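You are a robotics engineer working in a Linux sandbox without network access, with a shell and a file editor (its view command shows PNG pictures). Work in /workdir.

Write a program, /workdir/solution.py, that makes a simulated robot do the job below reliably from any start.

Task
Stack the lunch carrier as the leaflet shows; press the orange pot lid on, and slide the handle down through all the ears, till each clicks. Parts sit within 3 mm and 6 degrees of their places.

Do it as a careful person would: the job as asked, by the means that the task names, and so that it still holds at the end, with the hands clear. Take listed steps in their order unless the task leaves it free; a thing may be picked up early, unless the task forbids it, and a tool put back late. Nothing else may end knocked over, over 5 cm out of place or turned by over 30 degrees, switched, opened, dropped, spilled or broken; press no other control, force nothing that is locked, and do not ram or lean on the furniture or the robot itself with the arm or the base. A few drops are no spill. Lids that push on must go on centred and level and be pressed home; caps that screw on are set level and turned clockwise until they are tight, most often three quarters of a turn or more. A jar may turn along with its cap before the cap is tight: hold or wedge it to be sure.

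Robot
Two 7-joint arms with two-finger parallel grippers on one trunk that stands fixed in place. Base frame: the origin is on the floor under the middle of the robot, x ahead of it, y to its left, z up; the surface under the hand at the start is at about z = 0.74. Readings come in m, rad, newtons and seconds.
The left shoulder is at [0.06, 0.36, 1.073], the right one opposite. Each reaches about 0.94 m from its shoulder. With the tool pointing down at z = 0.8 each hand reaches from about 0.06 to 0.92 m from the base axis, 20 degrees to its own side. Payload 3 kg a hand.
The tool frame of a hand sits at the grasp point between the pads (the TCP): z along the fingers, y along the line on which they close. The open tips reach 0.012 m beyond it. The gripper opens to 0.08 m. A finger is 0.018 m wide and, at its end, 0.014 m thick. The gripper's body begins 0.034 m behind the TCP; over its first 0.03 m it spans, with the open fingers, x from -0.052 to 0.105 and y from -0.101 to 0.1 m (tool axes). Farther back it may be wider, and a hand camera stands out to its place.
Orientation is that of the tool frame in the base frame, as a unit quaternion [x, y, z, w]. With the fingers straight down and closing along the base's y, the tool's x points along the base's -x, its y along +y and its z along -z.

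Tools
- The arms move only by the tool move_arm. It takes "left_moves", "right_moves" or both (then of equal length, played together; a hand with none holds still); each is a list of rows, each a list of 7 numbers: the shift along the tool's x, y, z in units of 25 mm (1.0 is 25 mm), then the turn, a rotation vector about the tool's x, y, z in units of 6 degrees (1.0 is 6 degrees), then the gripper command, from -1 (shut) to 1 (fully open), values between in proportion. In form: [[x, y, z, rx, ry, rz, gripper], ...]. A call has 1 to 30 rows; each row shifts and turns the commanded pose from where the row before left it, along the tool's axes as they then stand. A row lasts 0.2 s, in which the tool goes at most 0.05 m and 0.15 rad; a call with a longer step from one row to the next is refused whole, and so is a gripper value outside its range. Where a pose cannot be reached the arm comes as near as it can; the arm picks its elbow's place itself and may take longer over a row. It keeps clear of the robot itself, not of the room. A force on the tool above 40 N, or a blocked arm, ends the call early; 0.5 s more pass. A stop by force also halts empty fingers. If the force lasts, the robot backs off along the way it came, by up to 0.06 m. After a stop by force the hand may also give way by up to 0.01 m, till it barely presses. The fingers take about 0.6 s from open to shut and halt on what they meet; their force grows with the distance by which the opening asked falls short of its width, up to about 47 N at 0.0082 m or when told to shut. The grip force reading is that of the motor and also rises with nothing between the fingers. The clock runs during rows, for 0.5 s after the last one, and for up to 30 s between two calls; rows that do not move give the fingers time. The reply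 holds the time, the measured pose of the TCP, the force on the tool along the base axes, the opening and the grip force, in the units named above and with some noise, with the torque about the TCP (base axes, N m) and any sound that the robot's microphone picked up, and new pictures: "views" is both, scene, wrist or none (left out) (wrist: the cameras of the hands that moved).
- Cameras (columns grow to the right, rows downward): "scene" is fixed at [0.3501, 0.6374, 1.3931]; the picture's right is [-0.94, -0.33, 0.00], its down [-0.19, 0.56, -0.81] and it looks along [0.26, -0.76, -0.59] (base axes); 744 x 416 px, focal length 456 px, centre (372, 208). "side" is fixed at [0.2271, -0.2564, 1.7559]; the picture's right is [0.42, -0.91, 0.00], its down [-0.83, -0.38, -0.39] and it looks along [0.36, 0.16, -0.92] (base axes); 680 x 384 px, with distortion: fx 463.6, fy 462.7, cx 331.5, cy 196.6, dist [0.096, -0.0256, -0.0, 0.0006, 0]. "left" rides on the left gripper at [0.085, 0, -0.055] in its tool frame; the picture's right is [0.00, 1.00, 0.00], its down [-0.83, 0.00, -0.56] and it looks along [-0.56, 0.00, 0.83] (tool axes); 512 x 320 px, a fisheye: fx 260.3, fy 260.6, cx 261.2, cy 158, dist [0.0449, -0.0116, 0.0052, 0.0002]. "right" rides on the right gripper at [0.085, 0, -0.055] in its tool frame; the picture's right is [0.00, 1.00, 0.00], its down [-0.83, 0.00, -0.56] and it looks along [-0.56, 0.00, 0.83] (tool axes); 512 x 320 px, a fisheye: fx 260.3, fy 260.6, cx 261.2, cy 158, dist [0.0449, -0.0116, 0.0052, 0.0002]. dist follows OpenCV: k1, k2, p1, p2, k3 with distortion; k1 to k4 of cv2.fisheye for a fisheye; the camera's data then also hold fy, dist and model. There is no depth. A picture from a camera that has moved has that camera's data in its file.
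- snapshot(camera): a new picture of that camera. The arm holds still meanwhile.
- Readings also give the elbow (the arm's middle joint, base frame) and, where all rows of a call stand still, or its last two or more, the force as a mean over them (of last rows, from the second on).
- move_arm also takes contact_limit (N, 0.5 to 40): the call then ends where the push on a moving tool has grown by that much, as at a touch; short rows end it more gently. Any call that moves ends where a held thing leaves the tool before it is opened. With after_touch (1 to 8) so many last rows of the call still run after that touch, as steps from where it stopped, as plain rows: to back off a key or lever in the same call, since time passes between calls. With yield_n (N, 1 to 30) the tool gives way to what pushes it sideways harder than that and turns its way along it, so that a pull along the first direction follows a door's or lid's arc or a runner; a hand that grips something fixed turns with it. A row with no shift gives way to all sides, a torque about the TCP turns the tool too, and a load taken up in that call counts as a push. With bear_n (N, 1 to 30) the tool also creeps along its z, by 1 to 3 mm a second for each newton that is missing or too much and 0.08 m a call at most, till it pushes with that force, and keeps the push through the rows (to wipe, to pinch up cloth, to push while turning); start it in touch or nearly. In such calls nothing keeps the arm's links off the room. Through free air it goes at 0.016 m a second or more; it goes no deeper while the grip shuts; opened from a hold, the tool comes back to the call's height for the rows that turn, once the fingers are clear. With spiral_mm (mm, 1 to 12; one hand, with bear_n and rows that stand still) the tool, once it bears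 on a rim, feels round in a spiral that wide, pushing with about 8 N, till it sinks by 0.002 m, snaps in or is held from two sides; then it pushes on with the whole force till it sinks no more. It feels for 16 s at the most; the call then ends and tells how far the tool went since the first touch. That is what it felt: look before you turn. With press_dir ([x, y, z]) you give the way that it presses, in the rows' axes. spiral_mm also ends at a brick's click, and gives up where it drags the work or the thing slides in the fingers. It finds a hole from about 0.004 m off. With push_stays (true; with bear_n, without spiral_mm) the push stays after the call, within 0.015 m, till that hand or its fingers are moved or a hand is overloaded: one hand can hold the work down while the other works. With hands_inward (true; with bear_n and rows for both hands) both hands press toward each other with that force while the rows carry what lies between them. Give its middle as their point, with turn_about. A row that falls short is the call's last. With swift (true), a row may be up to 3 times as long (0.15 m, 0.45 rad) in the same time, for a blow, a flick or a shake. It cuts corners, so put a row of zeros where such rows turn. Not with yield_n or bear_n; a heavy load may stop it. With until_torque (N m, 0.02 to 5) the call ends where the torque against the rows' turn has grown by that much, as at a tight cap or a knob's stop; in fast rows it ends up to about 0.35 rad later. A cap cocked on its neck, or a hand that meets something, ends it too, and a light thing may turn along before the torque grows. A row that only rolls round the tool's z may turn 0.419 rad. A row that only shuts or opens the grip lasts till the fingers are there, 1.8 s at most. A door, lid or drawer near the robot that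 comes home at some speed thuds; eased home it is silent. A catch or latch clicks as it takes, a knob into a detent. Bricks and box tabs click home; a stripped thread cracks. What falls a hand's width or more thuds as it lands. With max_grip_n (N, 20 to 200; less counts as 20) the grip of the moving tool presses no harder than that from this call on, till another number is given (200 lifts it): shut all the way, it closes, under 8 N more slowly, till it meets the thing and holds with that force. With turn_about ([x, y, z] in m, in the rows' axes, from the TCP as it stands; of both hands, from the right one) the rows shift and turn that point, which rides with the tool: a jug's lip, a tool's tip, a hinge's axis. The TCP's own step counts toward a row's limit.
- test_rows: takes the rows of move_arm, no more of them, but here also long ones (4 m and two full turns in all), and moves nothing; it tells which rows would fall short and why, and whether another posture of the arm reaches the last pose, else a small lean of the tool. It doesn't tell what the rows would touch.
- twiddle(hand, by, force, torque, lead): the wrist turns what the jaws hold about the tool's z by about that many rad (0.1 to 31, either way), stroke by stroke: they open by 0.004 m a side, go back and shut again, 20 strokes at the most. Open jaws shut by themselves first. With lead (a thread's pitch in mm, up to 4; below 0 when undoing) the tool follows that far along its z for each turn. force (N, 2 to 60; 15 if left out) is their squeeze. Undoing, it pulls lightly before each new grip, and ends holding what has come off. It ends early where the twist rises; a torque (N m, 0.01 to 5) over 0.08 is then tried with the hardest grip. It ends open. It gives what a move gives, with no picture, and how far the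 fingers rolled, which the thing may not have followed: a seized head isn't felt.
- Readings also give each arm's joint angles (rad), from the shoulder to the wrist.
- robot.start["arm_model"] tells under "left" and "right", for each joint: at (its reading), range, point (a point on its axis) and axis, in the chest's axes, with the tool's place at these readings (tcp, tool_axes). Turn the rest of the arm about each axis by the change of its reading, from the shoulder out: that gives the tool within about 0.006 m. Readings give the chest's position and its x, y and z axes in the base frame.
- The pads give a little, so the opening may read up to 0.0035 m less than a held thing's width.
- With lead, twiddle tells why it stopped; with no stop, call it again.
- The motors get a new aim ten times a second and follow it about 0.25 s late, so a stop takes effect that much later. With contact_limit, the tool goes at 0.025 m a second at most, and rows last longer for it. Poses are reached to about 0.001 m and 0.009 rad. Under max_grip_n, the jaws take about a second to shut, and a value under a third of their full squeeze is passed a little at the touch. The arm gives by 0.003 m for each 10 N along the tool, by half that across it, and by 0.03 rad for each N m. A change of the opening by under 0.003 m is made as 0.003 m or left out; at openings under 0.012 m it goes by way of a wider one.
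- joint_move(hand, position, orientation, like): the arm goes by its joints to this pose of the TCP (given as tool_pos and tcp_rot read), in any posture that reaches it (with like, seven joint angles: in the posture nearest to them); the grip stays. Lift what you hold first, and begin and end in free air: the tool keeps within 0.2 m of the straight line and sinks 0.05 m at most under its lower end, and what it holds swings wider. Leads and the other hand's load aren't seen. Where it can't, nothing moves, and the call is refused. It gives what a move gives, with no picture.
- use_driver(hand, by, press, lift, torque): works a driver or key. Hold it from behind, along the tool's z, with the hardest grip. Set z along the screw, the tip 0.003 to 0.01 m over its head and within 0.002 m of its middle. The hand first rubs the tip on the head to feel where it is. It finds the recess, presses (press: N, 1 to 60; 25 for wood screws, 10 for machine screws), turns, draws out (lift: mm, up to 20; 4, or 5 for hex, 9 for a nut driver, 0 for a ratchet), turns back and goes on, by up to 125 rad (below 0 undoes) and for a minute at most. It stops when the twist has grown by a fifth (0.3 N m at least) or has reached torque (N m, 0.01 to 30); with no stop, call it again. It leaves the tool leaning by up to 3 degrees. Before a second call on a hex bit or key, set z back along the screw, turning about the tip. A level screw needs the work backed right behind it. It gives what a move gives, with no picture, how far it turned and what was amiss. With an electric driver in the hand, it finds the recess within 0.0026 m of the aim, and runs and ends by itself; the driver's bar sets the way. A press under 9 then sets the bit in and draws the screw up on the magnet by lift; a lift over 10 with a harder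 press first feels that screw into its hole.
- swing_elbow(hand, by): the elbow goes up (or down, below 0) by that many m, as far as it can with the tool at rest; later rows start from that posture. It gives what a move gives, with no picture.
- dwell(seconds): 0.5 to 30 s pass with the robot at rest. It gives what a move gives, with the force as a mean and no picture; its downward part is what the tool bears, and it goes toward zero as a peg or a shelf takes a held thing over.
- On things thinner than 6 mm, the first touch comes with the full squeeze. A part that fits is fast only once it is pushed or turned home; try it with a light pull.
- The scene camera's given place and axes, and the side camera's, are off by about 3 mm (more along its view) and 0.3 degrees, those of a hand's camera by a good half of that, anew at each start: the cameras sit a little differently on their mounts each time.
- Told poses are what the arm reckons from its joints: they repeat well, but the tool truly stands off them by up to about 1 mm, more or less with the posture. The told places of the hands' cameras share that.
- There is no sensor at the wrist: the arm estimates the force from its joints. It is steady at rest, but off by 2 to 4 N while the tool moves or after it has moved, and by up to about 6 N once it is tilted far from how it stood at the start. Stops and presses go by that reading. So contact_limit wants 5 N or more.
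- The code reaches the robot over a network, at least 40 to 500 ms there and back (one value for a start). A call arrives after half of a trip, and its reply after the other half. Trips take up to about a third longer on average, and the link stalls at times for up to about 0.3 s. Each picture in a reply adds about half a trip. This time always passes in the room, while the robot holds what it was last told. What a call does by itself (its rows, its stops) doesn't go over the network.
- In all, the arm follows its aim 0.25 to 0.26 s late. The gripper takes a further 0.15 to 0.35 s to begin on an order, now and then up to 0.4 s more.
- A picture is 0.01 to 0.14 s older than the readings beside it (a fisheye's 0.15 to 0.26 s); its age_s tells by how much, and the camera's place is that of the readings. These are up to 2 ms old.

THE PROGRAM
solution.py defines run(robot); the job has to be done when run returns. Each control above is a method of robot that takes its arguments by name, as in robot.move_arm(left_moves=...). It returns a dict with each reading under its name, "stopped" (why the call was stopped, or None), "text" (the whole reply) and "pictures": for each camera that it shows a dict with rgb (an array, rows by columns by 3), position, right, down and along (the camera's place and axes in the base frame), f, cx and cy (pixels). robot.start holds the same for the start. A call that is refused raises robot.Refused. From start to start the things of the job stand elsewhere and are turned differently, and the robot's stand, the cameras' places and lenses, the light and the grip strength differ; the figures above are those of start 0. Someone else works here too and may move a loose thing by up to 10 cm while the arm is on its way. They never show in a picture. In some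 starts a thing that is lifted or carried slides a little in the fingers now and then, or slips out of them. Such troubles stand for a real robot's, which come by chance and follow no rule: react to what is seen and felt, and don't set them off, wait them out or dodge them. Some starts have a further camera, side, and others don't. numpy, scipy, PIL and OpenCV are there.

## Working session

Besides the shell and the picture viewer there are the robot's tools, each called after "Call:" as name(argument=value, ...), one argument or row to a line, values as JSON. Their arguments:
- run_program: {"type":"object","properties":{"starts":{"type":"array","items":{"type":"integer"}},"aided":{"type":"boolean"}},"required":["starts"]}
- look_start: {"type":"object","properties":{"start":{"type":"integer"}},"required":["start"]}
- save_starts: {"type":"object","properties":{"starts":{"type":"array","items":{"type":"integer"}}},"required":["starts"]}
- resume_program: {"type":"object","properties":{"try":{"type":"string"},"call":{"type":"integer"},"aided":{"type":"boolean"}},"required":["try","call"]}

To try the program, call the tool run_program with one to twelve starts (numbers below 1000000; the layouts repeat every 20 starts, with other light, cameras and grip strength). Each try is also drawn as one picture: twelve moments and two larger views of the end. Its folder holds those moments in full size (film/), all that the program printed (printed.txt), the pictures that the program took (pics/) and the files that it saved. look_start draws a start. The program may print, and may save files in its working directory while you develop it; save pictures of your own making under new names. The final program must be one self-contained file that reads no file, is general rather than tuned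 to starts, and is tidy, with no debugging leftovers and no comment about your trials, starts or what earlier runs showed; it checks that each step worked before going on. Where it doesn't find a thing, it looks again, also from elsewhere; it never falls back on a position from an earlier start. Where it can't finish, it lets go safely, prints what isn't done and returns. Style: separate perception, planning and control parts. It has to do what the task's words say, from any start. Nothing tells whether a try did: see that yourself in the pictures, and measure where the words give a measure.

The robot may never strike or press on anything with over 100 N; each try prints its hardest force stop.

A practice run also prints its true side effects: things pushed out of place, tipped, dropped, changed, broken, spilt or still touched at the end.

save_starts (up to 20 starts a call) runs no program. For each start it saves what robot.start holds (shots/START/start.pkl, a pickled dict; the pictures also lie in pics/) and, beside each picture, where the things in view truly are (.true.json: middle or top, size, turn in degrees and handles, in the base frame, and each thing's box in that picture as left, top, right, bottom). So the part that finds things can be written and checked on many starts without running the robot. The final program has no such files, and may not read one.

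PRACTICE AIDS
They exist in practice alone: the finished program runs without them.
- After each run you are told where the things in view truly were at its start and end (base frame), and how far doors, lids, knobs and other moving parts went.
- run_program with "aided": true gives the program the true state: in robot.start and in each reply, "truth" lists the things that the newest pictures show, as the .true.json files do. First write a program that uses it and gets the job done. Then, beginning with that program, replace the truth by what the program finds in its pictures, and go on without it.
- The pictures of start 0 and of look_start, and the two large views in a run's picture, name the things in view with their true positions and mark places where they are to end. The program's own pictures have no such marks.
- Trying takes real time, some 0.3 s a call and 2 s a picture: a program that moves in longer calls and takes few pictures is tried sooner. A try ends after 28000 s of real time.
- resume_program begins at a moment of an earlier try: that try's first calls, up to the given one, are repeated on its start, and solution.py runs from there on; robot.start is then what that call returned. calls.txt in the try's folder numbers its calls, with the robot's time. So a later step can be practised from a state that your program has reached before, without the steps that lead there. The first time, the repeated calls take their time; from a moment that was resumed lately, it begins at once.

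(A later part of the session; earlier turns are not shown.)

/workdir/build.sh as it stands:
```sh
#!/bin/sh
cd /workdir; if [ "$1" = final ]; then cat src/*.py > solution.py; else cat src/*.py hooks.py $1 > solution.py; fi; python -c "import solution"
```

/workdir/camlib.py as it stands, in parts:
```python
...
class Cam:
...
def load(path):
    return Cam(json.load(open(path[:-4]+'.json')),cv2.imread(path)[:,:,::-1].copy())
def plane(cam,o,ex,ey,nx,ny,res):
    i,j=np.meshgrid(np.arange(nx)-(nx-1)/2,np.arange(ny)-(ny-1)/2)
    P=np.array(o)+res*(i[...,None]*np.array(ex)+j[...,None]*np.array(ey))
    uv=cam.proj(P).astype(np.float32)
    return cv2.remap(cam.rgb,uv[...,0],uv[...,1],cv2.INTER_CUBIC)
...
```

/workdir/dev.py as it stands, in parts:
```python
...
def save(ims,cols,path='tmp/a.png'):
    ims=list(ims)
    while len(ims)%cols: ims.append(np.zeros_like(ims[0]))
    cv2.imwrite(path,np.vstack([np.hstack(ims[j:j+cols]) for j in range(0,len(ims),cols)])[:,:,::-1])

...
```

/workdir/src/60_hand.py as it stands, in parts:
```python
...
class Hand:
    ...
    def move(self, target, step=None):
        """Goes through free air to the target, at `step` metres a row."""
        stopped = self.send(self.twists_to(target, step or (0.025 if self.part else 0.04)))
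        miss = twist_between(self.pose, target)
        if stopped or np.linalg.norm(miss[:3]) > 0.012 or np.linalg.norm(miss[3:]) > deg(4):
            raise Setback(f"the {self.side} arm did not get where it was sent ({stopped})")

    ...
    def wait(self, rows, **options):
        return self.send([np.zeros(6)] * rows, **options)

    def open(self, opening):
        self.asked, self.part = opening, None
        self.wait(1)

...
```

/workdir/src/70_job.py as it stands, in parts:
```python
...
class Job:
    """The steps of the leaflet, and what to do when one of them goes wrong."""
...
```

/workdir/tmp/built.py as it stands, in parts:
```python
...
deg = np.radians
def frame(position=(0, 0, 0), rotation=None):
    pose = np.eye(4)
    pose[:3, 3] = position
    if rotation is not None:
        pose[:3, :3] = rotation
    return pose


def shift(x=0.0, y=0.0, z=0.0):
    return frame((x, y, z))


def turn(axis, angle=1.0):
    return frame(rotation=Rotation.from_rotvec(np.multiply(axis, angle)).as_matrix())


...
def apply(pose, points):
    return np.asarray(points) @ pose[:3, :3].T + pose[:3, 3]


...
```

```bash
cd /workdir && cat src/45_scene.py src/50_plan.py
```

```text
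class Scene:
    """What is known of the parts: where each one is, and which of them are in the stack."""

    SEARCH_ORDER = [INNER_LID, TOP_LID, GREEN_TIN, RED_TIN, POT_LID, CREAM_TIN, POT, HANDLE]

    def __init__(self):
        self.poses, self.stack, self.levels, self.board = {}, [CREAM_TIN], [], None

    @property
    def level(self):
        """The height of the board; until it is measured, a little over that of the table."""
        return float(np.median(self.levels)) if self.levels else 0.75

    def others(self, *parts):
        return [(part, pose) for part, pose in self.poses.items() if part not in parts]

    def loose(self):
        return [part for part in self.SEARCH_ORDER if part not in self.stack or self.stack == [part]]

    def survey(self, views):
        """Finds the stack and all loose parts in pictures from above. Gives the parts that it misses."""
        maps = [hue_maps(view, self.level) for view in views]
        if len(self.stack) > 1 and not self.find_stack(views, maps):
            return [CREAM_TIN]
        for part in self.loose():
            self.poses.pop(part, None)
        for part in self.loose():
            pose = search(part, views, maps, self.level, self.others(), 0.003 if self.levels else 0.01)
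            if pose is not None:
                self.poses[part] = pose
        feet = [pose[2, 3] for part, pose in self.poses.items() if part.has_ears or part is INNER_LID]
        if feet and not self.levels:
            self.levels.append(np.median(feet))
        missing = [part for part in self.loose() if part not in self.poses]
        if self.board is None and not missing:
            self.board = board_outline(views, maps, self.level, self.others())
        return missing

    def find_stack(self, views, maps):
        """Finds the top of the stack, and takes the rest of it along if it has been shifted."""
        top = [part for part in self.stack if part.has_ears or part is TOP_LID][-1]
        before = self.poses[top]
        track = refit(top, [before], views, loose_spread(top, height=0.002), self.others(top))
        if is_sound(track, top) and flat_distance(track.pose, before) < 0.006:
            return True
        now = search(top, views, maps, before[2, 3], [], 0.002)
        if now is None:
            return False
        turned = wrap(yaw_of(now) - yaw_of(before), np.pi) if top.has_ears else 0.0
        motion = upright([*now[:2, 3], 0], turned) @ shift(*-before[:2, 3])
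        for part in self.stack:
            self.poses[part] = motion @ self.poses[part]
        return True

    def measure_loose(self, part, view):
        """Measures a loose part in a close picture. False if it is not near where it was."""
        tilt = 0.1 if part is TOP_LID or tilt_of(self.poses[part]) > deg(2) and part is not HANDLE else 0.005
        spread, others = loose_spread(part, height=0.002, tilt=tilt), self.others(part)
        start = self.poses[part]
        if tilt < 0.1:
            start = lying(part, [*start[:2, 3], self.level], yaw_of(start @ turn(X, -np.pi / 2) if part is HANDLE else start))
        track = refit(part, [start], [view], spread, others)
        if is_sound(track, part) and part.has_ears:
            track = refit(part, [turned_right(part, track.pose, [view], others)], [view], spread, others)
        if not is_sound(track, part):
            return False
        self.poses[part] = track.pose
        if part.has_ears and tilt < 0.1:
            self.levels.append(track.pose[2, 3])
        return True

    def measure_stacked(self, part, views):
        """Measures a part that stands level in the stack. False if it is not near where it was."""
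        before = self.poses[part]
        spread = loose_spread(part, place=0.004, height=0.0003, tilt=0.001, yaw=0.05)
        track = refit(part, [upright(before[:3, 3], yaw_of(before))], views, spread, self.others(part))
        if not is_sound(track, part):
            return False
        for other in self.stack:
            self.poses[other] = shift(*(track.pose - before)[:2, 3]) @ self.poses[other]
        self.poses[part] = at_height(track.pose, before[2, 3])
        return True

    def measure_placed(self, part, pose, view):
        """The pose of a part that was let go near this pose, however it has settled, or None."""
        spread = np.array([0.005, 0.005, 0.004, 0.05, 0.05, 0.05])
        track = refit(part, [pose, raised(pose, 0.005)], [view], spread, self.others(part))
        return track.pose if is_sound(track, part) else None


def held_pose(part, expected, view, others):
    """The pose of a held part in the tool frame, or None if the picture does not show it near there."""
    slides = [shift(z=0.004), shift(z=0.008), turn(Y, deg(7)), turn(Y, deg(-7))]
    poses = [view.tool @ slide @ expected for slide in [np.eye(4)] + slides]
    tilt = 0.03 if part.radius > 0.04 else 0.01
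    track = refit(part, poses, [view], [0.002, 0.002, 0.002, tilt, tilt, 0.03], others)
    if not is_sound(track, part):
        return None
    view.load = [(part, track.pose)]
    return inverse(view.tool) @ track.pose


# =============================================================================
# Planning
# =============================================================================

# pose: the tool in the part's frame; open_to, let_go: openings before and after the hold;
# width: what the opening reads with the part held; force: the limit of the squeeze.
Grasp = namedtuple("Grasp", "pose open_to let_go width force")
Plan = namedtuple("Plan", "cost side grasp goal")

FULL_GRIP, SOFT_GRIP = 200, 20
CAMERA_ROUND_RIM = deg(57.6)  # how far round a tin the camera stands from the fingers on its wall


def grasps_of(part):
    """The ways to hold a part: tins by the wall where a flower is in view, the rest by their middle."""
    if part is HANDLE:
        tool = shift(side_x := HANDLE.half_span, 0, -0.022)
        return []
    if part.has_ears:
        return [Grasp(pointing_down(0.0535 * radial(angle) + (part.height - 0.008) * Z, angle - sign * np.pi / 2),
                      0.026, 0.016, 0.003, FULL_GRIP)
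                for angle in deg(np.arange(0, 360, 10)) for sign in (-1, 1)
                if abs(wrap(angle, np.pi)) > deg(38) and abs(wrap(angle + sign * CAMERA_ROUND_RIM, np.pi)) > deg(28)]
    height, *rest = {INNER_LID: (0.018, 0.050, 0.036, 0.021, FULL_GRIP),
                     TOP_LID: (0.030, 0.050, 0.036, 0.021, FULL_GRIP),
                     POT: (0.028, 0.060, 0.045, 0.037, SOFT_GRIP),
                     POT_LID: (0.0135, 0.062, 0.049, 0.042, SOFT_GRIP)}[part]
    return [Grasp(pointing_down(height * Z, yaw), *rest) for yaw in deg(np.arange(0, 360, 15))]


def posts_of(part, pose):
    """Upright cylinders that cover a part: rows of x, y, radius and the height of the top."""
    if part is HANDLE:
        spots = [(x, 0, -z) for x in (-HANDLE.half_span, HANDLE.half_span) for z in np.arange(0, 0.2, 0.016)]
        spots += [(x, 0, 0) for x in np.arange(-0.048, 0.05, 0.016)]
        return np.array([(x, y, 0.010, z + 0.009) for x, y, z in apply(pose, spots)])
    lean = abs(np.sin(tilt_of(pose)))
    posts = [(*pose[:2, 3], s.radius, pose[2, 3] + s.high + lean * s.radius) for s in part.solids]
    if part.has_ears:
        ears = apply(pose, [(sign * 0.059, 0, part.ear_high) for sign in (-1, 1)])
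        posts += [(x, y, 0.017, z) for x, y, z in ears]
    return np.array(posts)


def hand_blocks(opening):
    """The hand as blocks: their middle along the tool's x, half length, half width and lower face."""
    return np.array([(0, 0.010, opening / 2 + 0.015, -0.012), (0, 0.011, opening / 2 + 0.027, 0.008),
                     (0.0265, 0.0785, 0.101, 0.034)])


class Arm:
    """Where an arm reaches with ease."""

    def __init__(self, side, shoulder):
        self.side, self.shoulder, self.sign = side, np.asarray(shoulder), 1 if side == "left" else -1

    def azimuth(self, tool):
        away = tool[:3, 3] - self.shoulder
        return np.arctan2(away[1], away[0])

    def roll(self, tool):
        """How far the tool is turned from the middle of the wrist's range."""
        return wrap(yaw_of(tool) - self.azimuth(tool) + self.sign * deg(45))

    def heading(self, tool):
        """The tool's yaw, counted the way that the wrist can turn."""
        return self.roll(tool) + self.azimuth(tool) - self.sign * deg(45)

    def stretch(self, tool):
        """The distance from the shoulder to the wrist."""
        away = tool[:3, 3] - 0.207 * tool[:3, 2] - self.shoulder
        along = away @ tool[:3, 2]
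        return np.hypot(along, np.linalg.norm(away - along * tool[:3, 2]) - 0.088)

    def strain(self, tool):
        stretch = self.stretch(tool)
        if not 0.25 < stretch < 0.70 or abs(self.roll(tool)) > deg(140):
            return np.inf
        return 0.3 * (self.heading(tool) - self.azimuth(tool) / 2) ** 2 + 30 * max(0.0, stretch - 0.66)


class Planner:
    """Chooses hands, grasps and spots."""

    def __init__(self, arms, scene):
        self.arms, self.scene = arms, scene

    def posts(self, *skipped):
        return np.vstack([posts_of(*entry) for entry in self.scene.others(*skipped)] + [np.zeros((0, 4))])

    def clearance(self, tool, opening, posts):
        """The gap that the hand keeps when it comes down to this pose.

        It also keeps off the leaflet, which leans back behind the parts.
        """
        gaps, into = [0.05], inverse(pointing_down(tool[:3, 3], yaw_of(tool)))
        places = posts[:, :2] @ into[:2, :2].T + into[:2, 3]
        for middle, half_length, half_width, face in hand_blocks(opening):
            low = tool[2, 3] + face - 0.1 * np.sin(np.pi - tilt_of(tool)) * (face > 0.03)
            beyond = np.maximum(abs(places - (middle, 0)) - (half_length, half_width), 0)
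            gaps += list(np.maximum(np.linalg.norm(beyond, axis=1) - posts[:, 2], low - posts[:, 3]))
            farthest = tool[0, 3] + middle * tool[0, 0] + half_length * abs(tool[0, 0]) + half_width * abs(tool[0, 1])
            gaps.append(self.scene.board[:, 0, 0].max() + 0.02 + 0.6 * (low - self.scene.level) - farthest)
        return min(gaps)

    def effort(self, side, tool, opening, posts):
        strain = self.arms[side].strain(tool)
        if strain == np.inf:
            return strain
        gap = self.clearance(tool, opening, posts)
        return np.inf if gap < -0.02 else strain + 40 * max(0.0, 0.025 - gap) + 600 * max(0.0, 0.002 - gap)

    def transfer(self, part, start, goal, sides=("right", "left")):
        """The easiest way for one hand to take the part from the start to the goal, or None."""
        def near(pose):
            stack = self.scene.stack
            in_stack = flat_distance(pose, self.scene.poses[CREAM_TIN]) < 0.03 and part is not CREAM_TIN
            return self.posts(part, *(stack if in_stack else ()))

        from_posts, to_posts, plans = near(start), near(goal), []
        goals = [goal @ turn(Z, yaw) for yaw in deg(np.arange(0, 360, 180 if part.has_ears else 15))]
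        for side in sides:
            takes = [(self.effort(side, start @ g.pose, g.open_to, from_posts), g) for g in grasps_of(part)]
            for cost, grasp in takes if part.has_ears else [min(takes, key=lambda take: take[0])]:
                plans += [Plan(cost + self.effort(side, end @ grasp.pose, grasp.let_go, to_posts), side, grasp, end)
                          for end in goals if cost < np.inf]
        best = min(plans, key=lambda plan: plan.cost, default=None)
        return best if best and best.cost < np.inf else None

    def free_spots(self, part):
        """Places on the board with room for the part, each with the gap to its nearest neighbour."""
        spots = np.array([spot for spot in WORK_GRID[::2, ::2].reshape(-1, 2)
                          if cv2.pointPolygonTest(self.scene.board, tuple(spot), True) > part.radius])
        posts = self.posts(part)
        gaps = (np.linalg.norm(spots[:, None] - posts[:, :2], axis=2) - posts[:, 2]).min(1)
        gaps -= part.ear_reach if part.has_ears else part.radius
        return [(spot, gap) for spot, gap in zip(spots, gaps) if gap > 0.008]

    def route(self, part, goal):
        """The next leg of the part's way to the goal: all of it, or to a spot where it changes hands."""
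        start = self.scene.poses[part]
        direct = self.transfer(part, start, goal)
        if direct and direct.cost < 5:
            return direct
        options = [direct] if direct else []
        spots = [(spot, gap) for spot, gap in self.free_spots(part)
                 if all(arm.strain(pointing_down([*spot, self.scene.level + 0.03])) < np.inf for arm in self.arms.values())]
        for spot, gap in sorted(spots, key=lambda pair: -pair[1])[:60:4]:
            for yaw in deg([0, 45, 90, 135] if part.has_ears else [0]):
                halt = upright([*spot, self.scene.level], yaw)
                first, second = self.transfer(part, start, halt), self.transfer(part, halt, goal)
                if first and second:
                    options.append(first._replace(cost=first.cost + second.cost + 3 + 40 * max(0.0, 0.04 - gap)))
        return min(options, key=lambda plan: plan.cost, default=None)

    def resting_place(self, side, part, tool, held):
        """A free spot nearby on which this hand can stand the part that it holds."""
        now, posts = tool @ held, self.posts(part)

        def cost(pose, gap):
            return (self.effort(side, pose @ inverse(held), 0.05, posts) + 10 * flat_distance(pose, now)
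                    + 100 * max(0.0, 0.04 - gap))

        options = [(upright([*spot, self.scene.level], yaw_of(now) + yaw), gap)
                   for spot, gap in self.free_spots(part)[::3] for yaw in deg([0, -60, 60])]
        return min(options, key=lambda option: cost(*option))[0]

    def base_pose(self):
        """Where the cream tin should stand: as it does if that will do, else as near to that as may be.

        The right hand has to reach it and to pass beside the stack for the small parts, and the
        ears have to point roughly ahead for that hand to bring the handle in from the side.
        """
        now, poses = self.scene.poses[CREAM_TIN], self.scene.poses
        room = {POT: 0.14, POT_LID: 0.14, GREEN_TIN: 0.16, RED_TIN: 0.17, INNER_LID: 0.16, TOP_LID: 0.16}
        handle = posts_of(HANDLE, poses[HANDLE])[:, :2]

        def drawback(spot):
            cramped = sum(max(0.0, gap - np.linalg.norm(spot - poses[part][:2, 3])) for part, gap in room.items())
            cramped += max(0.0, 0.085 - np.linalg.norm(handle - spot, axis=1).min())
            stretch = self.arms["right"].stretch(pointing_down([*spot, self.scene.level + 0.03]))
            return 100 * cramped + 300 * max(0.0, stretch - 0.68)

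        yaw = wrap(yaw_of(now), np.pi)
        if deg(-30) < yaw < deg(20) and drawback(now[:2, 3]) < 1:
            return None
        steps = [(spot, np.linalg.norm(spot - now[:2, 3])) for spot, _ in self.free_spots(CREAM_TIN)]
        spot, _ = min(steps + [(now[:2, 3], 0.0)],
                      key=lambda pair: drawback(pair[0]) + 20 * pair[1] + 150 * max(0.0, pair[1] - 0.042))
        return upright([*spot, self.scene.level], deg(-5))

    def travel_height(self, start, end, load, skipped):
        """How high the tool has to be on a straight way for what hangs `load` below it to pass."""
        posts, way = self.posts(*skipped), end[:2, 3] - start[:2, 3]
        share = np.clip((posts[:, :2] - start[:2, 3]) @ way / (way @ way + 1e-9), 0, 1)
        aside = np.linalg.norm(posts[:, :2] - start[:2, 3] - share[:, None] * way, axis=1) - posts[:, 2]
        return max([self.scene.level, *posts[aside < 0.15, 3]]) + load + 0.02
```

```bash
cd /workdir && cat src/60_hand.py src/70_job.py
```

```text
# =============================================================================
# Control
# =============================================================================

class Setback(Exception):
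    """A step did not go as planned; it can be tried again after a new look."""


class Hand:
    """One arm with its gripper and camera."""

    def __init__(self, robot, side):
        self.robot, self.side = robot, side
        self.arm = Arm(side, np.add(robot.start["chest position"], robot.start["arm_model"][side]["point"][1]))
        self.read(robot.start)
        self.in_tool, self.mount = inverse(self.pose) @ camera_pose(robot.start["pictures"][side]), np.zeros(6)
        self.asked, self.clicked, self.parked = 0.08, False, False
        self.part = self.grasp = self.held = None  # what it holds, how, and that part's pose in the tool frame

    def read(self, reply):
        self.reply = reply
        turned = Rotation.from_quat(reply[self.side + "_tcp_rot"]).as_matrix()
        self.pose = frame(reply[self.side + "_tool_pos"], turned)
        self.opening = reply[self.side + "_opening"]
        self.lift_force = reply[self.side + "_ft_force"][2]

    def send(self, twists, **options):
        """Plays the twists as rows. Gives the reason if they were cut short."""
        rows = [[*map(float, np.r_[twist[:3] / 0.025, twist[3:] / deg(6)]), self.asked / 0.04 - 1] for twist in twists]
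        self.parked = False
        for first in range(0, len(rows), 30):
            try:
                self.read(self.robot.move_arm(**{self.side + "_moves": rows[first:first + 30]}, **options))
            except self.robot.Refused as refusal:
                raise Setback(f"a move was refused ({refusal})")
            self.clicked |= "click" in self.reply["text"]
            if self.part and (self.opening < 0.4 * self.grasp.width or "left the tool" in str(self.reply["stopped"])):
                lost, self.part = self.part, None
                raise Setback(f"the {lost} slipped out of the fingers")
            if self.reply["stopped"]:
                return self.reply["stopped"]
        return None

    def twists_to(self, target, step):
        """Even steps along a straight line, with the yaw changing the way that the wrist can turn."""
        start, (yaw_from, yaw_to) = self.pose, (self.arm.heading(self.pose), self.arm.heading(target))
        upright_from, upright_to = turn(Z, -yaw_from) @ start, turn(Z, -yaw_to) @ target
        lean, way = rotvec(inverse(upright_from) @ upright_to), target[:3, 3] - start[:3, 3]
        angle = np.hypot(yaw_to - yaw_from, np.linalg.norm(lean))
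        count = int(max(np.linalg.norm(way) / step, angle / min(0.13, 5 * step))) + 1
        poses = [frame(start[:3, 3] + s * way,
                       (turn(Z, yaw_from + s * (yaw_to - yaw_from)) @ upright_from @ turn(lean, s))[:3, :3])
                 for s in np.linspace(0, 1, count + 1)]
        return [twist_between(a, b) for a, b in zip(poses, poses[1:])]

    def move(self, target, step=None):
        """Goes through free air to the target, at `step` metres a row."""
        stopped = self.send(self.twists_to(target, step or (0.025 if self.part else 0.04)))
        miss = twist_between(self.pose, target)
        if stopped or np.linalg.norm(miss[:3]) > 0.012 or np.linalg.norm(miss[3:]) > deg(4):
            raise Setback(f"the {self.side} arm did not get where it was sent ({stopped})")

    def feel(self, target, step=0.002, limit=6):
        """Goes slowly towards the target. True if it touched something on the way."""
        return bool(self.send(self.twists_to(target, step), contact_limit=limit))

    def rise(self, height):
        if self.pose[2, 3] < height - 0.003:
            self.move(at_height(self.pose, height))

    def travel(self, target, height):
        """Goes up to the height, across, and down to the target."""
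        self.rise(height)
        self.move(at_height(target, max(height, target[2, 3])))
        if target[2, 3] < height - 0.003:
            self.move(target)

    def wait(self, rows, **options):
        return self.send([np.zeros(6)] * rows, **options)

    def open(self, opening):
        self.asked, self.part = opening, None
        self.wait(1)

    def shut(self, force=FULL_GRIP):
        self.asked = 0.0
        self.wait(1, max_grip_n=force)

    def look(self):
        self.wait(2, views="wrist")
        view = View(self.reply["pictures"][self.side], self.pose[:3, 3], self.in_tool, self.mount, self.opening)
        self.pose = view.tool
        return view

    def look_at_load(self, others):
        """A picture, in which the held part's pose in the hand is measured anew."""
        view = self.look()
        held = held_pose(self.part, self.held, view, others)
        if held is None:
            raise Setback(f"the {self.part} does not sit in the hand as it should")
        self.held = held
        return view

    def tool_for(self, goal):
        """The tool pose that brings the held part to the goal."""
        return goal @ inverse(self.held)

    def park(self):
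        if not self.parked:
            self.rise(1.02)
            self.move(pointing_down(self.arm.shoulder + (0.32, self.arm.sign * 0.17, 0.01)))
            self.parked = True


# Where the cameras stand for a survey: two distances ahead, and the y of the left and the right one.
SURVEYS = [((0.49, 0.62), (0.17, -0.27)), ((0.42, 0.56), (0.04, -0.40)), ((0.52, 0.64), (0.30, -0.15))]


def agree(a, b, distance, angle=np.pi):
    """Whether two poses of a part lie this close in place, and in yaw up to a half turn."""
    return np.linalg.norm(a[:3, 3] - b[:3, 3]) < distance and abs(a[:3, 0] @ b[:3, 0]) > np.cos(min(angle, np.pi / 2))


class Job:
    """The steps of the leaflet, and what to do when one of them goes wrong."""

    def __init__(self, robot):
        self.hands = {side: Hand(robot, side) for side in ("left", "right")}
        self.scene = Scene()
        self.planner = Planner({side: hand.arm for side, hand in self.hands.items()}, self.scene)
        self.calibrated, self.unsure = False, True

    def use(self, side):
        """Gives one hand, with the other out of its way."""
        for hand in self.hands.values():
            if hand.side != side:
                hand.park()
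        return self.hands[side]

    # ---- Looking --------------------------------------------------------------------------

    def survey(self):
        """Finds all parts from above; from other places, too, if one is missing."""
        for distances, sides in SURVEYS:
            for hand in self.hands.values():
                if self.calibrated:
                    hand.park()
                hand.open(0.08)
            views = []
            for x, lean in zip(distances, deg([25, 15])):
                for hand, y in zip(self.hands.values(), sides):
                    attitude = pointing_down((0, 0, 0)) @ turn(Y, lean)
                    hand.move(shift(x, y, 1.15) @ attitude @ shift(*-hand.in_tool[:3, 3]))
                    views.append(hand.look())
            if not self.calibrated:
                calibrate(views[0::2])
                calibrate(views[1::2])
                self.calibrated = True
            missing = self.scene.survey(views)
            if not missing:
                return
        raise Setback("not found: " + ", ".join(map(str, missing)))

    # ---- Taking and leaving ---------------------------------------------------------------

    def go_over(self, hand, tool, load=0.012):
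        skipped = [hand.part] if hand.part else []
        hand.travel(tool, self.planner.travel_height(hand.pose, tool, load, skipped))

    def approach(self, part, plan_for):
        """Brings a hand over the part and measures it there. Gives the plan that fits what is seen."""
        for _ in range(3):
            before, plan = self.scene.poses[part], plan_for()
            if plan is None:
                raise Setback(f"no way to take the {part}")
            hand = self.use(plan.side)
            hand.asked = plan.grasp.open_to
            self.go_over(hand, raised(before @ plan.grasp.pose, 0.07))
            if not self.scene.measure_loose(part, hand.look()):
                raise Setback(f"the {part} is not where it was")
            if agree(before, self.scene.poses[part], 0.015, deg(8)):
                return hand, plan
        raise Setback(f"the {part} does not stand still")

    def take(self, hand, part, grasp):
        """Closes on a part that the hand is over, and lifts it clear."""
        before = self.scene.poses[part]
        hand.move(before @ grasp.pose @ shift(z=-0.03))
        if not self.scene.measure_loose(part, hand.look()) or not agree(before, self.scene.poses[part], 0.005, deg(4)):
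            raise Setback(f"the {part} has moved")
        tool = self.scene.poses[part] @ grasp.pose
        hand.move(tool @ shift(z=-0.026))
        if hand.feel(tool, step=0.004) and not agree(hand.pose, tool, 0.003):
            raise Setback(f"the hand met something on its way to the {part}")
        hand.shut(grasp.force)
        hand.wait(2)
        if abs(hand.opening - grasp.width) > max(0.0018, 0.15 * grasp.width):
            hand.open(grasp.open_to)
            raise Setback(f"the fingers missed the {part}")
        hand.part, hand.grasp, hand.held = part, grasp, inverse(hand.pose) @ self.scene.poses.pop(part)
        hand.move(raised(hand.pose, 0.025), step=0.01)
        hand.look_at_load(self.scene.others())

    def carry(self, hand, goal, gap):
        """Brings the held part to hang the gap over the goal."""
        load = hand.pose[2, 3] - (hand.pose @ hand.held)[2, 3]
        self.go_over(hand, hand.tool_for(raised(goal, gap)), load)

    def let_go(self, hand):
        """Opens and draws back. Gives the pose at which the part was left."""
        left_at = hand.pose @ hand.held
        hand.open(hand.grasp.let_go)
        hand.move(raised(hand.pose, 0.05), step=0.015)
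        return left_at

    def set_down(self, hand, goal):
        """Stands the held part on the board."""
        part = hand.part
        self.carry(hand, goal, 0.012)
        hand.look_at_load(self.scene.others())
        hand.feel(hand.tool_for(raised(goal, -0.005)))
        if abs((hand.pose @ hand.held)[2, 3] - goal[2, 3]) > 0.006:
            raise Setback(f"something is in the way of the {part}")
        self.scene.poses[part] = self.let_go(hand)
        if not self.scene.measure_loose(part, hand.look()):
            raise Setback(f"the {part} is not where it was put")

    # ---- Stacking -------------------------------------------------------------------------

    def seat_of(self, part, like=None):
        """The part's pose in the stack; of those that will do, the one that is turned most like `like`."""
        seat = SEATS[part]
        support = self.scene.poses[seat.support]
        yaw = yaw_of(support)
        if like is not None:
            yaw = yaw_of(like) + (wrap(yaw - yaw_of(like), np.pi) if part.has_ears else 0.0)
        return upright(support[:3, 3] + seat.height * Z, yaw)

    def is_seated(self, part, pose):
        seat = self.seat_of(part, pose)
        high = pose[2, 3] - seat[2, 3]
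        small = part.radius < 0.04
        return (flat_distance(pose, seat) < 0.0025 and high < (0.006 if small else 0.002)
                and tilt_of(pose) < deg(6 if small else 2) and abs(wrap(yaw_of(pose) - yaw_of(seat))) < deg(2.5))

    def line_up(self, hand, goal, views):
        """Steers the held part, by eye, until it hangs true just over the rim that takes it."""
        part, seat = hand.part, SEATS[hand.part]
        for turn_number in range(6):
            views = views[:1] + [hand.look_at_load(self.scene.others())]
            if not self.scene.measure_stacked(seat.support, views):
                raise Setback(f"the {seat.support} is not where it was")
            goal = self.seat_of(part, goal)
            over = raised(goal, seat.entry - seat.height + 0.005)
            miss = twist_between(over, hand.pose @ hand.held)
            log('   miss', tw(miss))
            if np.hypot(*miss[:2]) < 0.0004 and abs(miss[2]) < 0.002 and np.linalg.norm(miss[3:]) < deg(0.8):
                break
            hand.move(hand.tool_for(over), step=0.01)
        return goal, views

    def put_in_stack(self, hand, goal):
        part, seat, views = hand.part, SEATS[hand.part], []
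        self.carry(hand, goal, Tin.height + self.scene.poses[RED_TIN if part.radius < 0.04 else seat.support][2, 3]
                   - goal[2, 3] + 0.02)
        for _ in range(4):
            goal, views = self.line_up(hand, goal, views)
            hand.feel(hand.tool_for(raised(goal, -0.004)))
            hand.look_at_load(self.scene.others())
            if self.is_seated(part, hand.pose @ hand.held):
                break
            hand.move(raised(hand.pose, seat.entry - seat.height + 0.008), step=0.01)
        else:
            raise Setback(f"the {part} does not go into its seat")
        self.scene.poses[part] = left_at = self.let_go(hand)
        pose = self.scene.measure_placed(part, left_at, hand.look())
        if pose is None or not self.is_seated(part, pose):
            raise Setback(f"the {part} did not stay in its seat")
        self.scene.poses[part] = at_height(upright(pose[:3, 3], yaw_of(pose)), goal[2, 3])
        self.scene.stack.append(part)

    def stack(self, part):
        """Brings a round part into the stack, by way of the board if it has to change hands."""
        for _ in range(3):
            hand, plan = self.approach(part, lambda: self.planner.route(part, self.seat_of(part)))
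            self.take(hand, part, plan.grasp)
            if flat_distance(plan.goal, self.seat_of(part)) < 0.02:
                return self.put_in_stack(hand, plan.goal)
            self.set_down(hand, plan.goal)
        raise Setback(f"the {part} does not get to the stack")

    def ready_base(self):
        """Measures the cream tin, and stands it better if the later steps need that."""
        def plan_for():
            return self.planner.route(CREAM_TIN, self.planner.base_pose() if self.planner.base_pose() is not None
                                      else self.scene.poses[CREAM_TIN])

        for _ in range(3):
            hand, plan = self.approach(CREAM_TIN, plan_for)
            if self.planner.base_pose() is None:
                return
            self.take(hand, CREAM_TIN, plan.grasp)
            self.set_down(hand, plan.goal)
            if flat_distance(plan.goal, self.scene.poses[CREAM_TIN]) < 0.01:
                return

    def press(self, hand, spot, yaw, most=45):
        """Presses down on a spot with the shut fingertips, harder and harder, until it clicks."""
        tool = pointing_down(spot + 0.011 * Z, yaw)
        hand.shut()
        hand.move(raised(tool, 0.012))
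        hand.move(raised(tool, 0.008))
        hand.clicked = False
        hand.feel(raised(tool, -0.03))
        print("touch", hand.pose[2, 3] - tool[2, 3], hand.lift_force, hand.clicked)
        for _ in range(16):
            if hand.clicked:
                break
            stopped = hand.send([np.array([0, 0, 0.0005, 0, 0, 0])] * 3)
            print("push %.1f %.1f" % (1000 * (hand.pose[2, 3] - tool[2, 3]), hand.lift_force), hand.clicked, stopped)
            if stopped:
                break
        hand.move(raised(tool, 0.05), step=0.015)
        return hand.clicked

    def press_pot_lid(self):
        hand = next(hand for hand in self.hands.values() if not hand.parked)
        if not self.press(hand, self.scene.poses[POT_LID][:3, 3] + POT_LID.height * Z, yaw_of(hand.pose)):
            raise Setback("the pot lid did not click")

    # ---- The whole job --------------------------------------------------------------------

    def free_hands(self):
        """Leaves whatever a hand still holds on the board, and takes the hands up."""
        for hand in self.hands.values():
            if hand.part:
                hand.move(raised(hand.pose, 0.03), step=0.01)
                self.set_down(hand, self.planner.resting_place(hand.side, hand.part, hand.pose, hand.held))
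        for hand in self.hands.values():
            hand.park()

    def attempt(self, step, *arguments):
        """Does a step; after a setback it looks at everything anew and tries again."""
        for tries_left in range(4, -1, -1):
            try:
                if self.unsure:
                    if self.calibrated:
                        self.free_hands()
                    self.survey()
                    self.unsure = False
                return step(*arguments)
            except Setback as setback:
                self.unsure = True
                if not tries_left:
                    raise
                print(f"Looking again: {setback}.")


def run(robot):
    job = Job(robot)
    job.attempt(job.ready_base)
    for part in SEATS:
        job.attempt(job.stack, part)
        if part is POT_LID:
            job.attempt(job.press_pot_lid)
    for hand in job.hands.values():
        hand.park()
```

```bash
cd /workdir && cat dev.py camlib.py && ls runs runs/012_start1 runs/012_start1/film && cat start0/pics/000_scene.json
```

```text
import glob,pickle,types,sys
_m={}
exec(compile(''.join(open(f).read() for f in sorted(glob.glob('/workdir/src/*.py'))),'/workdir/tmp/built.py','exec'),_m)
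open('/workdir/tmp/built.py','w').write(''.join(open(f).read() for f in sorted(glob.glob('/workdir/src/*.py'))))
globals().update({k:v for k,v in _m.items() if not k.startswith('__')})
np.set_printoptions(precision=2,suppress=True,linewidth=170)
NAMES={'cream rice tin':CREAM_TIN,'green vegetable tin':GREEN_TIN,'red tempeh tin':RED_TIN,'yellow inner lid':INNER_LID,'cream top lid':TOP_LID,'sambal pot':POT,'orange pot lid':POT_LID,'strap handle':HANDLE}
def true_poses(T):
    out={}
    for n,t in T.items():
        if n not in NAMES: continue
        p=NAMES[n]; c=np.array(t['centre'])
        if p is HANDLE: out[p]=upright([c[0],c[1],0.7595],deg(t['yaw']))@turn(X,np.pi/2)@shift(z=0.0915)
        else:
            if t['tilt']>2: continue
            out[p]=upright([c[0],c[1],t['foot_top_z'][0]],deg(t['yaw']))
    return out
def tool_of(r,h): return frame(r[h+'_tool_pos'],Rotation.from_quat(r[h+'_tcp_rot']).as_matrix())
def dataset(pattern='runs/006_start*/data.pkl'):
    for f in sorted(glob.glob(pattern)):
        D=[d for d in pickle.load(open(f,'rb')) if d['cam'] in('left','right')]; M={'left':np.zeros(6),'right':np.zeros(6)}
        IT={d['cam']:inverse(tool_of(d['read'],d['cam']))@camera_pose(d['pic']) for d in D if d['tag']=='start'}
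        for d in D:
            d['it']=IT[d['cam']]; IT[d['cam']][:3,3]=(0.085,0,-0.055); d['view']=View(d['pic'],(camera_pose(d['pic'])@inverse(IT[d['cam']]))[:3,3],IT[d['cam']],M[d['cam']],d['read'][d['cam']+'_opening']); d['poses']=true_poses(d['truth'])
        yield f.split('/')[1],D,M
def draw(view,tracks,scale=2,mask=True):
    im=cv2.resize(np.clip(view.rgb,0,255).astype(np.uint8),None,fx=scale,fy=scale,interpolation=cv2.INTER_CUBIC)
    if mask:
        m=cv2.resize(view.free.astype(np.uint8),None,fx=scale,fy=scale,interpolation=cv2.INTER_NEAREST); im[cv2.Canny((m*255).astype(np.uint8),50,100)>0]=(0,120,255)
    for t in tracks:
        e,_=t.visible_edges(view,t.pose)
        if len(e):
            for u in (view.pixels(apply(t.pose,e[:,:3]))+0.5)*scale-0.5: cv2.circle(im,tuple(int(round(k*16)) for k in u),12,(255,0,255),-1,cv2.LINE_AA,4)
    return im[::-1,::-1]
def save(ims,cols,path='tmp/a.png'):
    ims=list(ims)
    while len(ims)%cols: ims.append(np.zeros_like(ims[0]))
    cv2.imwrite(path,np.vstack([np.hstack(ims[j:j+cols]) for j in range(0,len(ims),cols)])[:,:,::-1])

def calibrated(pattern='runs/006_start*/data.pkl'):
    for name,D,M in dataset(pattern):
        for h in M: calibrate([d['view'] for d in D if d['tag'] in('start','survey') and d['cam']==h])
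        for d in D: d['view']._free=None
        yield name,D,M
import numpy as np, cv2, json
class Cam:
    def __init__(s,d,rgb=None):
        s.rgb=d['rgb'] if rgb is None else rgb
        s.p=np.array(d['position'],float); R=np.array([d['right'],d['down'],d['along']],float).T
        u,_,vt=np.linalg.svd(R); s.R=u@vt
        s.f=np.array([d['f'],d.get('fy',d['f'])]); s.c=np.array([d['cx'],d['cy']]); s.k=np.array(d.get('dist',[0]*5),float); s.model=d.get('model','pinhole')
    def proj(s,P):
        Q=(np.asarray(P,float)-s.p)@s.R
        if s.model=='fisheye':
            r=np.hypot(Q[...,0],Q[...,1])+1e-12; t=np.arctan2(r,Q[...,2]); t2=t*t; k=s.k
            td=t*(1+t2*(k[0]+t2*(k[1]+t2*(k[2]+t2*k[3]))))
            xy=Q[...,:2]*(td/r)[...,None]
        else:
            x=Q[...,0]/Q[...,2];y=Q[...,1]/Q[...,2];r2=x*x+y*y;k=s.k
            g=1+r2*(k[0]+r2*(k[1]+r2*k[4]))
            xy=np.stack([x*g+2*k[2]*x*y+k[3]*(r2+2*x*x),y*g+k[2]*(r2+2*y*y)+2*k[3]*x*y],-1)
        return xy*s.f+s.c
    def ray(s,uv):
        xy=(np.asarray(uv,float)-s.c)/s.f; td=np.hypot(xy[...,0],xy[...,1])+1e-12; t=td.copy();k=s.k
        for _ in range(8):
            t2=t*t; t=td/(1+t2*(k[0]+t2*(k[1]+t2*(k[2]+t2*k[3]))))
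        return np.concatenate([xy/td[...,None]*np.sin(t)[...,None],np.cos(t)[...,None]],-1)@s.R.T
def load(path):
    return Cam(json.load(open(path[:-4]+'.json')),cv2.imread(path)[:,:,::-1].copy())
def plane(cam,o,ex,ey,nx,ny,res):
    i,j=np.meshgrid(np.arange(nx)-(nx-1)/2,np.arange(ny)-(ny-1)/2)
    P=np.array(o)+res*(i[...,None]*np.array(ex)+j[...,None]*np.array(ey))
    uv=cam.proj(P).astype(np.float32)
    return cv2.remap(cam.rgb,uv[...,0],uv[...,1],cv2.INTER_CUBIC)
def truth(i):
    t={}
    for c in ['scene','side','left','right']:
        try:
            for th in json.load(open(f'/workdir/shots/{i}/pics/000_{c}.true.json'))['things']: t[th['name']]=th
        except FileNotFoundError: pass
    return t
runs:
002_start1
003_start1
004_start1
005_start0
005_start2
005_start3
005_start7
006_start20
006_start21
006_start22
006_start23
006_start24
006_start25
006_start26
006_start27
006_start28
006_start29
006_start32
006_start34
007_start1
008_start1
009_start1
010_start1
011_start1
012_start1

runs/012_start1:
calls.txt
film
film.png
log.txt
pics
printed.txt
rec.pkl
solution.py

runs/012_start1/film:
00_0s.png
01_34s.png
02_51s.png
03_68s.png
04_88s.png
05_105s.png
06_135s.png
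07_161s.png
08_190s.png
09_236s.png
10_296s.png
11_338s.png
{"position": [0.3501, 0.6374, 1.3931], "right": [-0.945, -0.327, 0.0], "down": [-0.1928, 0.5571, -0.8077], "along": [0.2642, -0.7633, -0.5895], "f": 456.2, "cx": 372.0, "cy": 208.0, "age_s": 0.047}
```

```bash
cd /workdir && cat > tmp/x_shape.py <<'E'

def _run(robot):
    job = Job(robot); L = job.hands["left"]; R = job.hands["right"]
    cam = robot.start["pictures"]["scene"]; c = np.array(cam["position"]); al = np.array(cam["along"])
    out = []
    p = c + 0.36 * al
    y = -al; x = np.cross(y, -Z); x /= np.linalg.norm(x); z = np.cross(x, y)
    T = frame(p, np.array([x, y, z]).T) @ shift(z=0.06)
    for k, Tk in enumerate([T, T @ turn(Z, deg(-90)) , T @ turn(Z, deg(-45))]):
        L.move(Tk); L.wait(2)
        r = robot.snapshot(camera="scene"); out.append((L.pose, r["pictures"]["scene"]))
    pickle.dump(out, open("shape.pkl", "wb"))
E
./build.sh tmp/x_shape.py
```

```text
(no output)
```

Call:
run_program(
  starts=[1],
  aided=true,
)

```text
start 1: the program ran to its end; ended at 13 s after 9 calls; force stops 0; side effects: none; picture: runs/013_start1/film.png
truly, at the start (base frame, m): cream rice tin middle [0.656, -0.118, 0.779], turned -10.0 degrees; green vegetable tin middle [0.646, 0.122, 0.779], turned -90.0 degrees; yellow inner lid middle [0.647, 0.277, 0.761], turned -90.0 degrees; red tempeh tin middle [0.468, 0.104, 0.779], turned -95.0 degrees; sambal pot middle [0.531, -0.029, 0.766], turned 118.0 degrees; cream top lid middle [0.442, 0.287, 0.768], turned 143.0 degrees; orange pot lid middle [0.492, -0.159, 0.757], turned 143.0 degrees; strap handle middle [0.569, -0.308, 0.76], turned -90.0 degrees; lunch carrier leaflet middle [0.911, 0.154, 0.873], turned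 -94.0 degrees; grey work board middle [0.56, -0.078, 0.746], turned -90.0 degrees
truly, at the end (base frame, m): cream rice tin middle [0.656, -0.118, 0.779], turned -10.0 degrees; green vegetable tin middle [0.646, 0.122, 0.779], turned -90.0 degrees; yellow inner lid middle [0.647, 0.277, 0.761], turned -90.0 degrees; red tempeh tin middle [0.468, 0.104, 0.779], turned -95.0 degrees; sambal pot middle [0.531, -0.029, 0.766], turned 118.0 degrees; cream top lid middle [0.442, 0.287, 0.768], turned 143.0 degrees; orange pot lid middle [0.492, -0.159, 0.757], turned 143.0 degrees; strap handle middle [0.569, -0.308, 0.76], turned -90.0 degrees; grey work board middle [0.56, -0.078, 0.746], turned -90.0 degrees
```

```bash
cd /workdir && cat > tmp/shape.py <<'E'
import sys; sys.path.insert(0,'/workdir')
from dev import *
from camlib import Cam, plane
out=pickle.load(open('runs/013_start1/shape.pkl','rb'))
ims=[]
for k,(T,pic) in enumerate(out[:2]):
    c=Cam(pic)
    ex=T[:3,0] if k==0 else T[:3,1]
    res=0.0005
    im=plane(c,apply(T,[0.0,0,-0.07]),ex,T[:3,2],560,400,res).copy()
    for v in range(-120,121,20):
        u=int(279.5+v/1000/res); cv2.line(im,(u,390),(u,399),(255,0,0),1); cv2.putText(im,str(v),(u-12,386),0,0.35,(255,0,0))
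    for v in range(-160,21,20):
        u=int(199.5+(v+70)/1000/res); cv2.line(im,(0,u),(8,u),(255,0,0),1); cv2.putText(im,str(v),(10,u+3),0,0.35,(255,0,0))
    a,b=((-52,105) if k==0 else (-101,100))
    cv2.rectangle(im,(int(279.5+a*2),int(199.5+(70-64)*2)),(int(279.5+b*2),int(199.5+(70-34)*2)),(0,255,0),1)
    ims.append(im)
save(ims,2)
E
python tmp/shape.py
```

```text
(no output)
```

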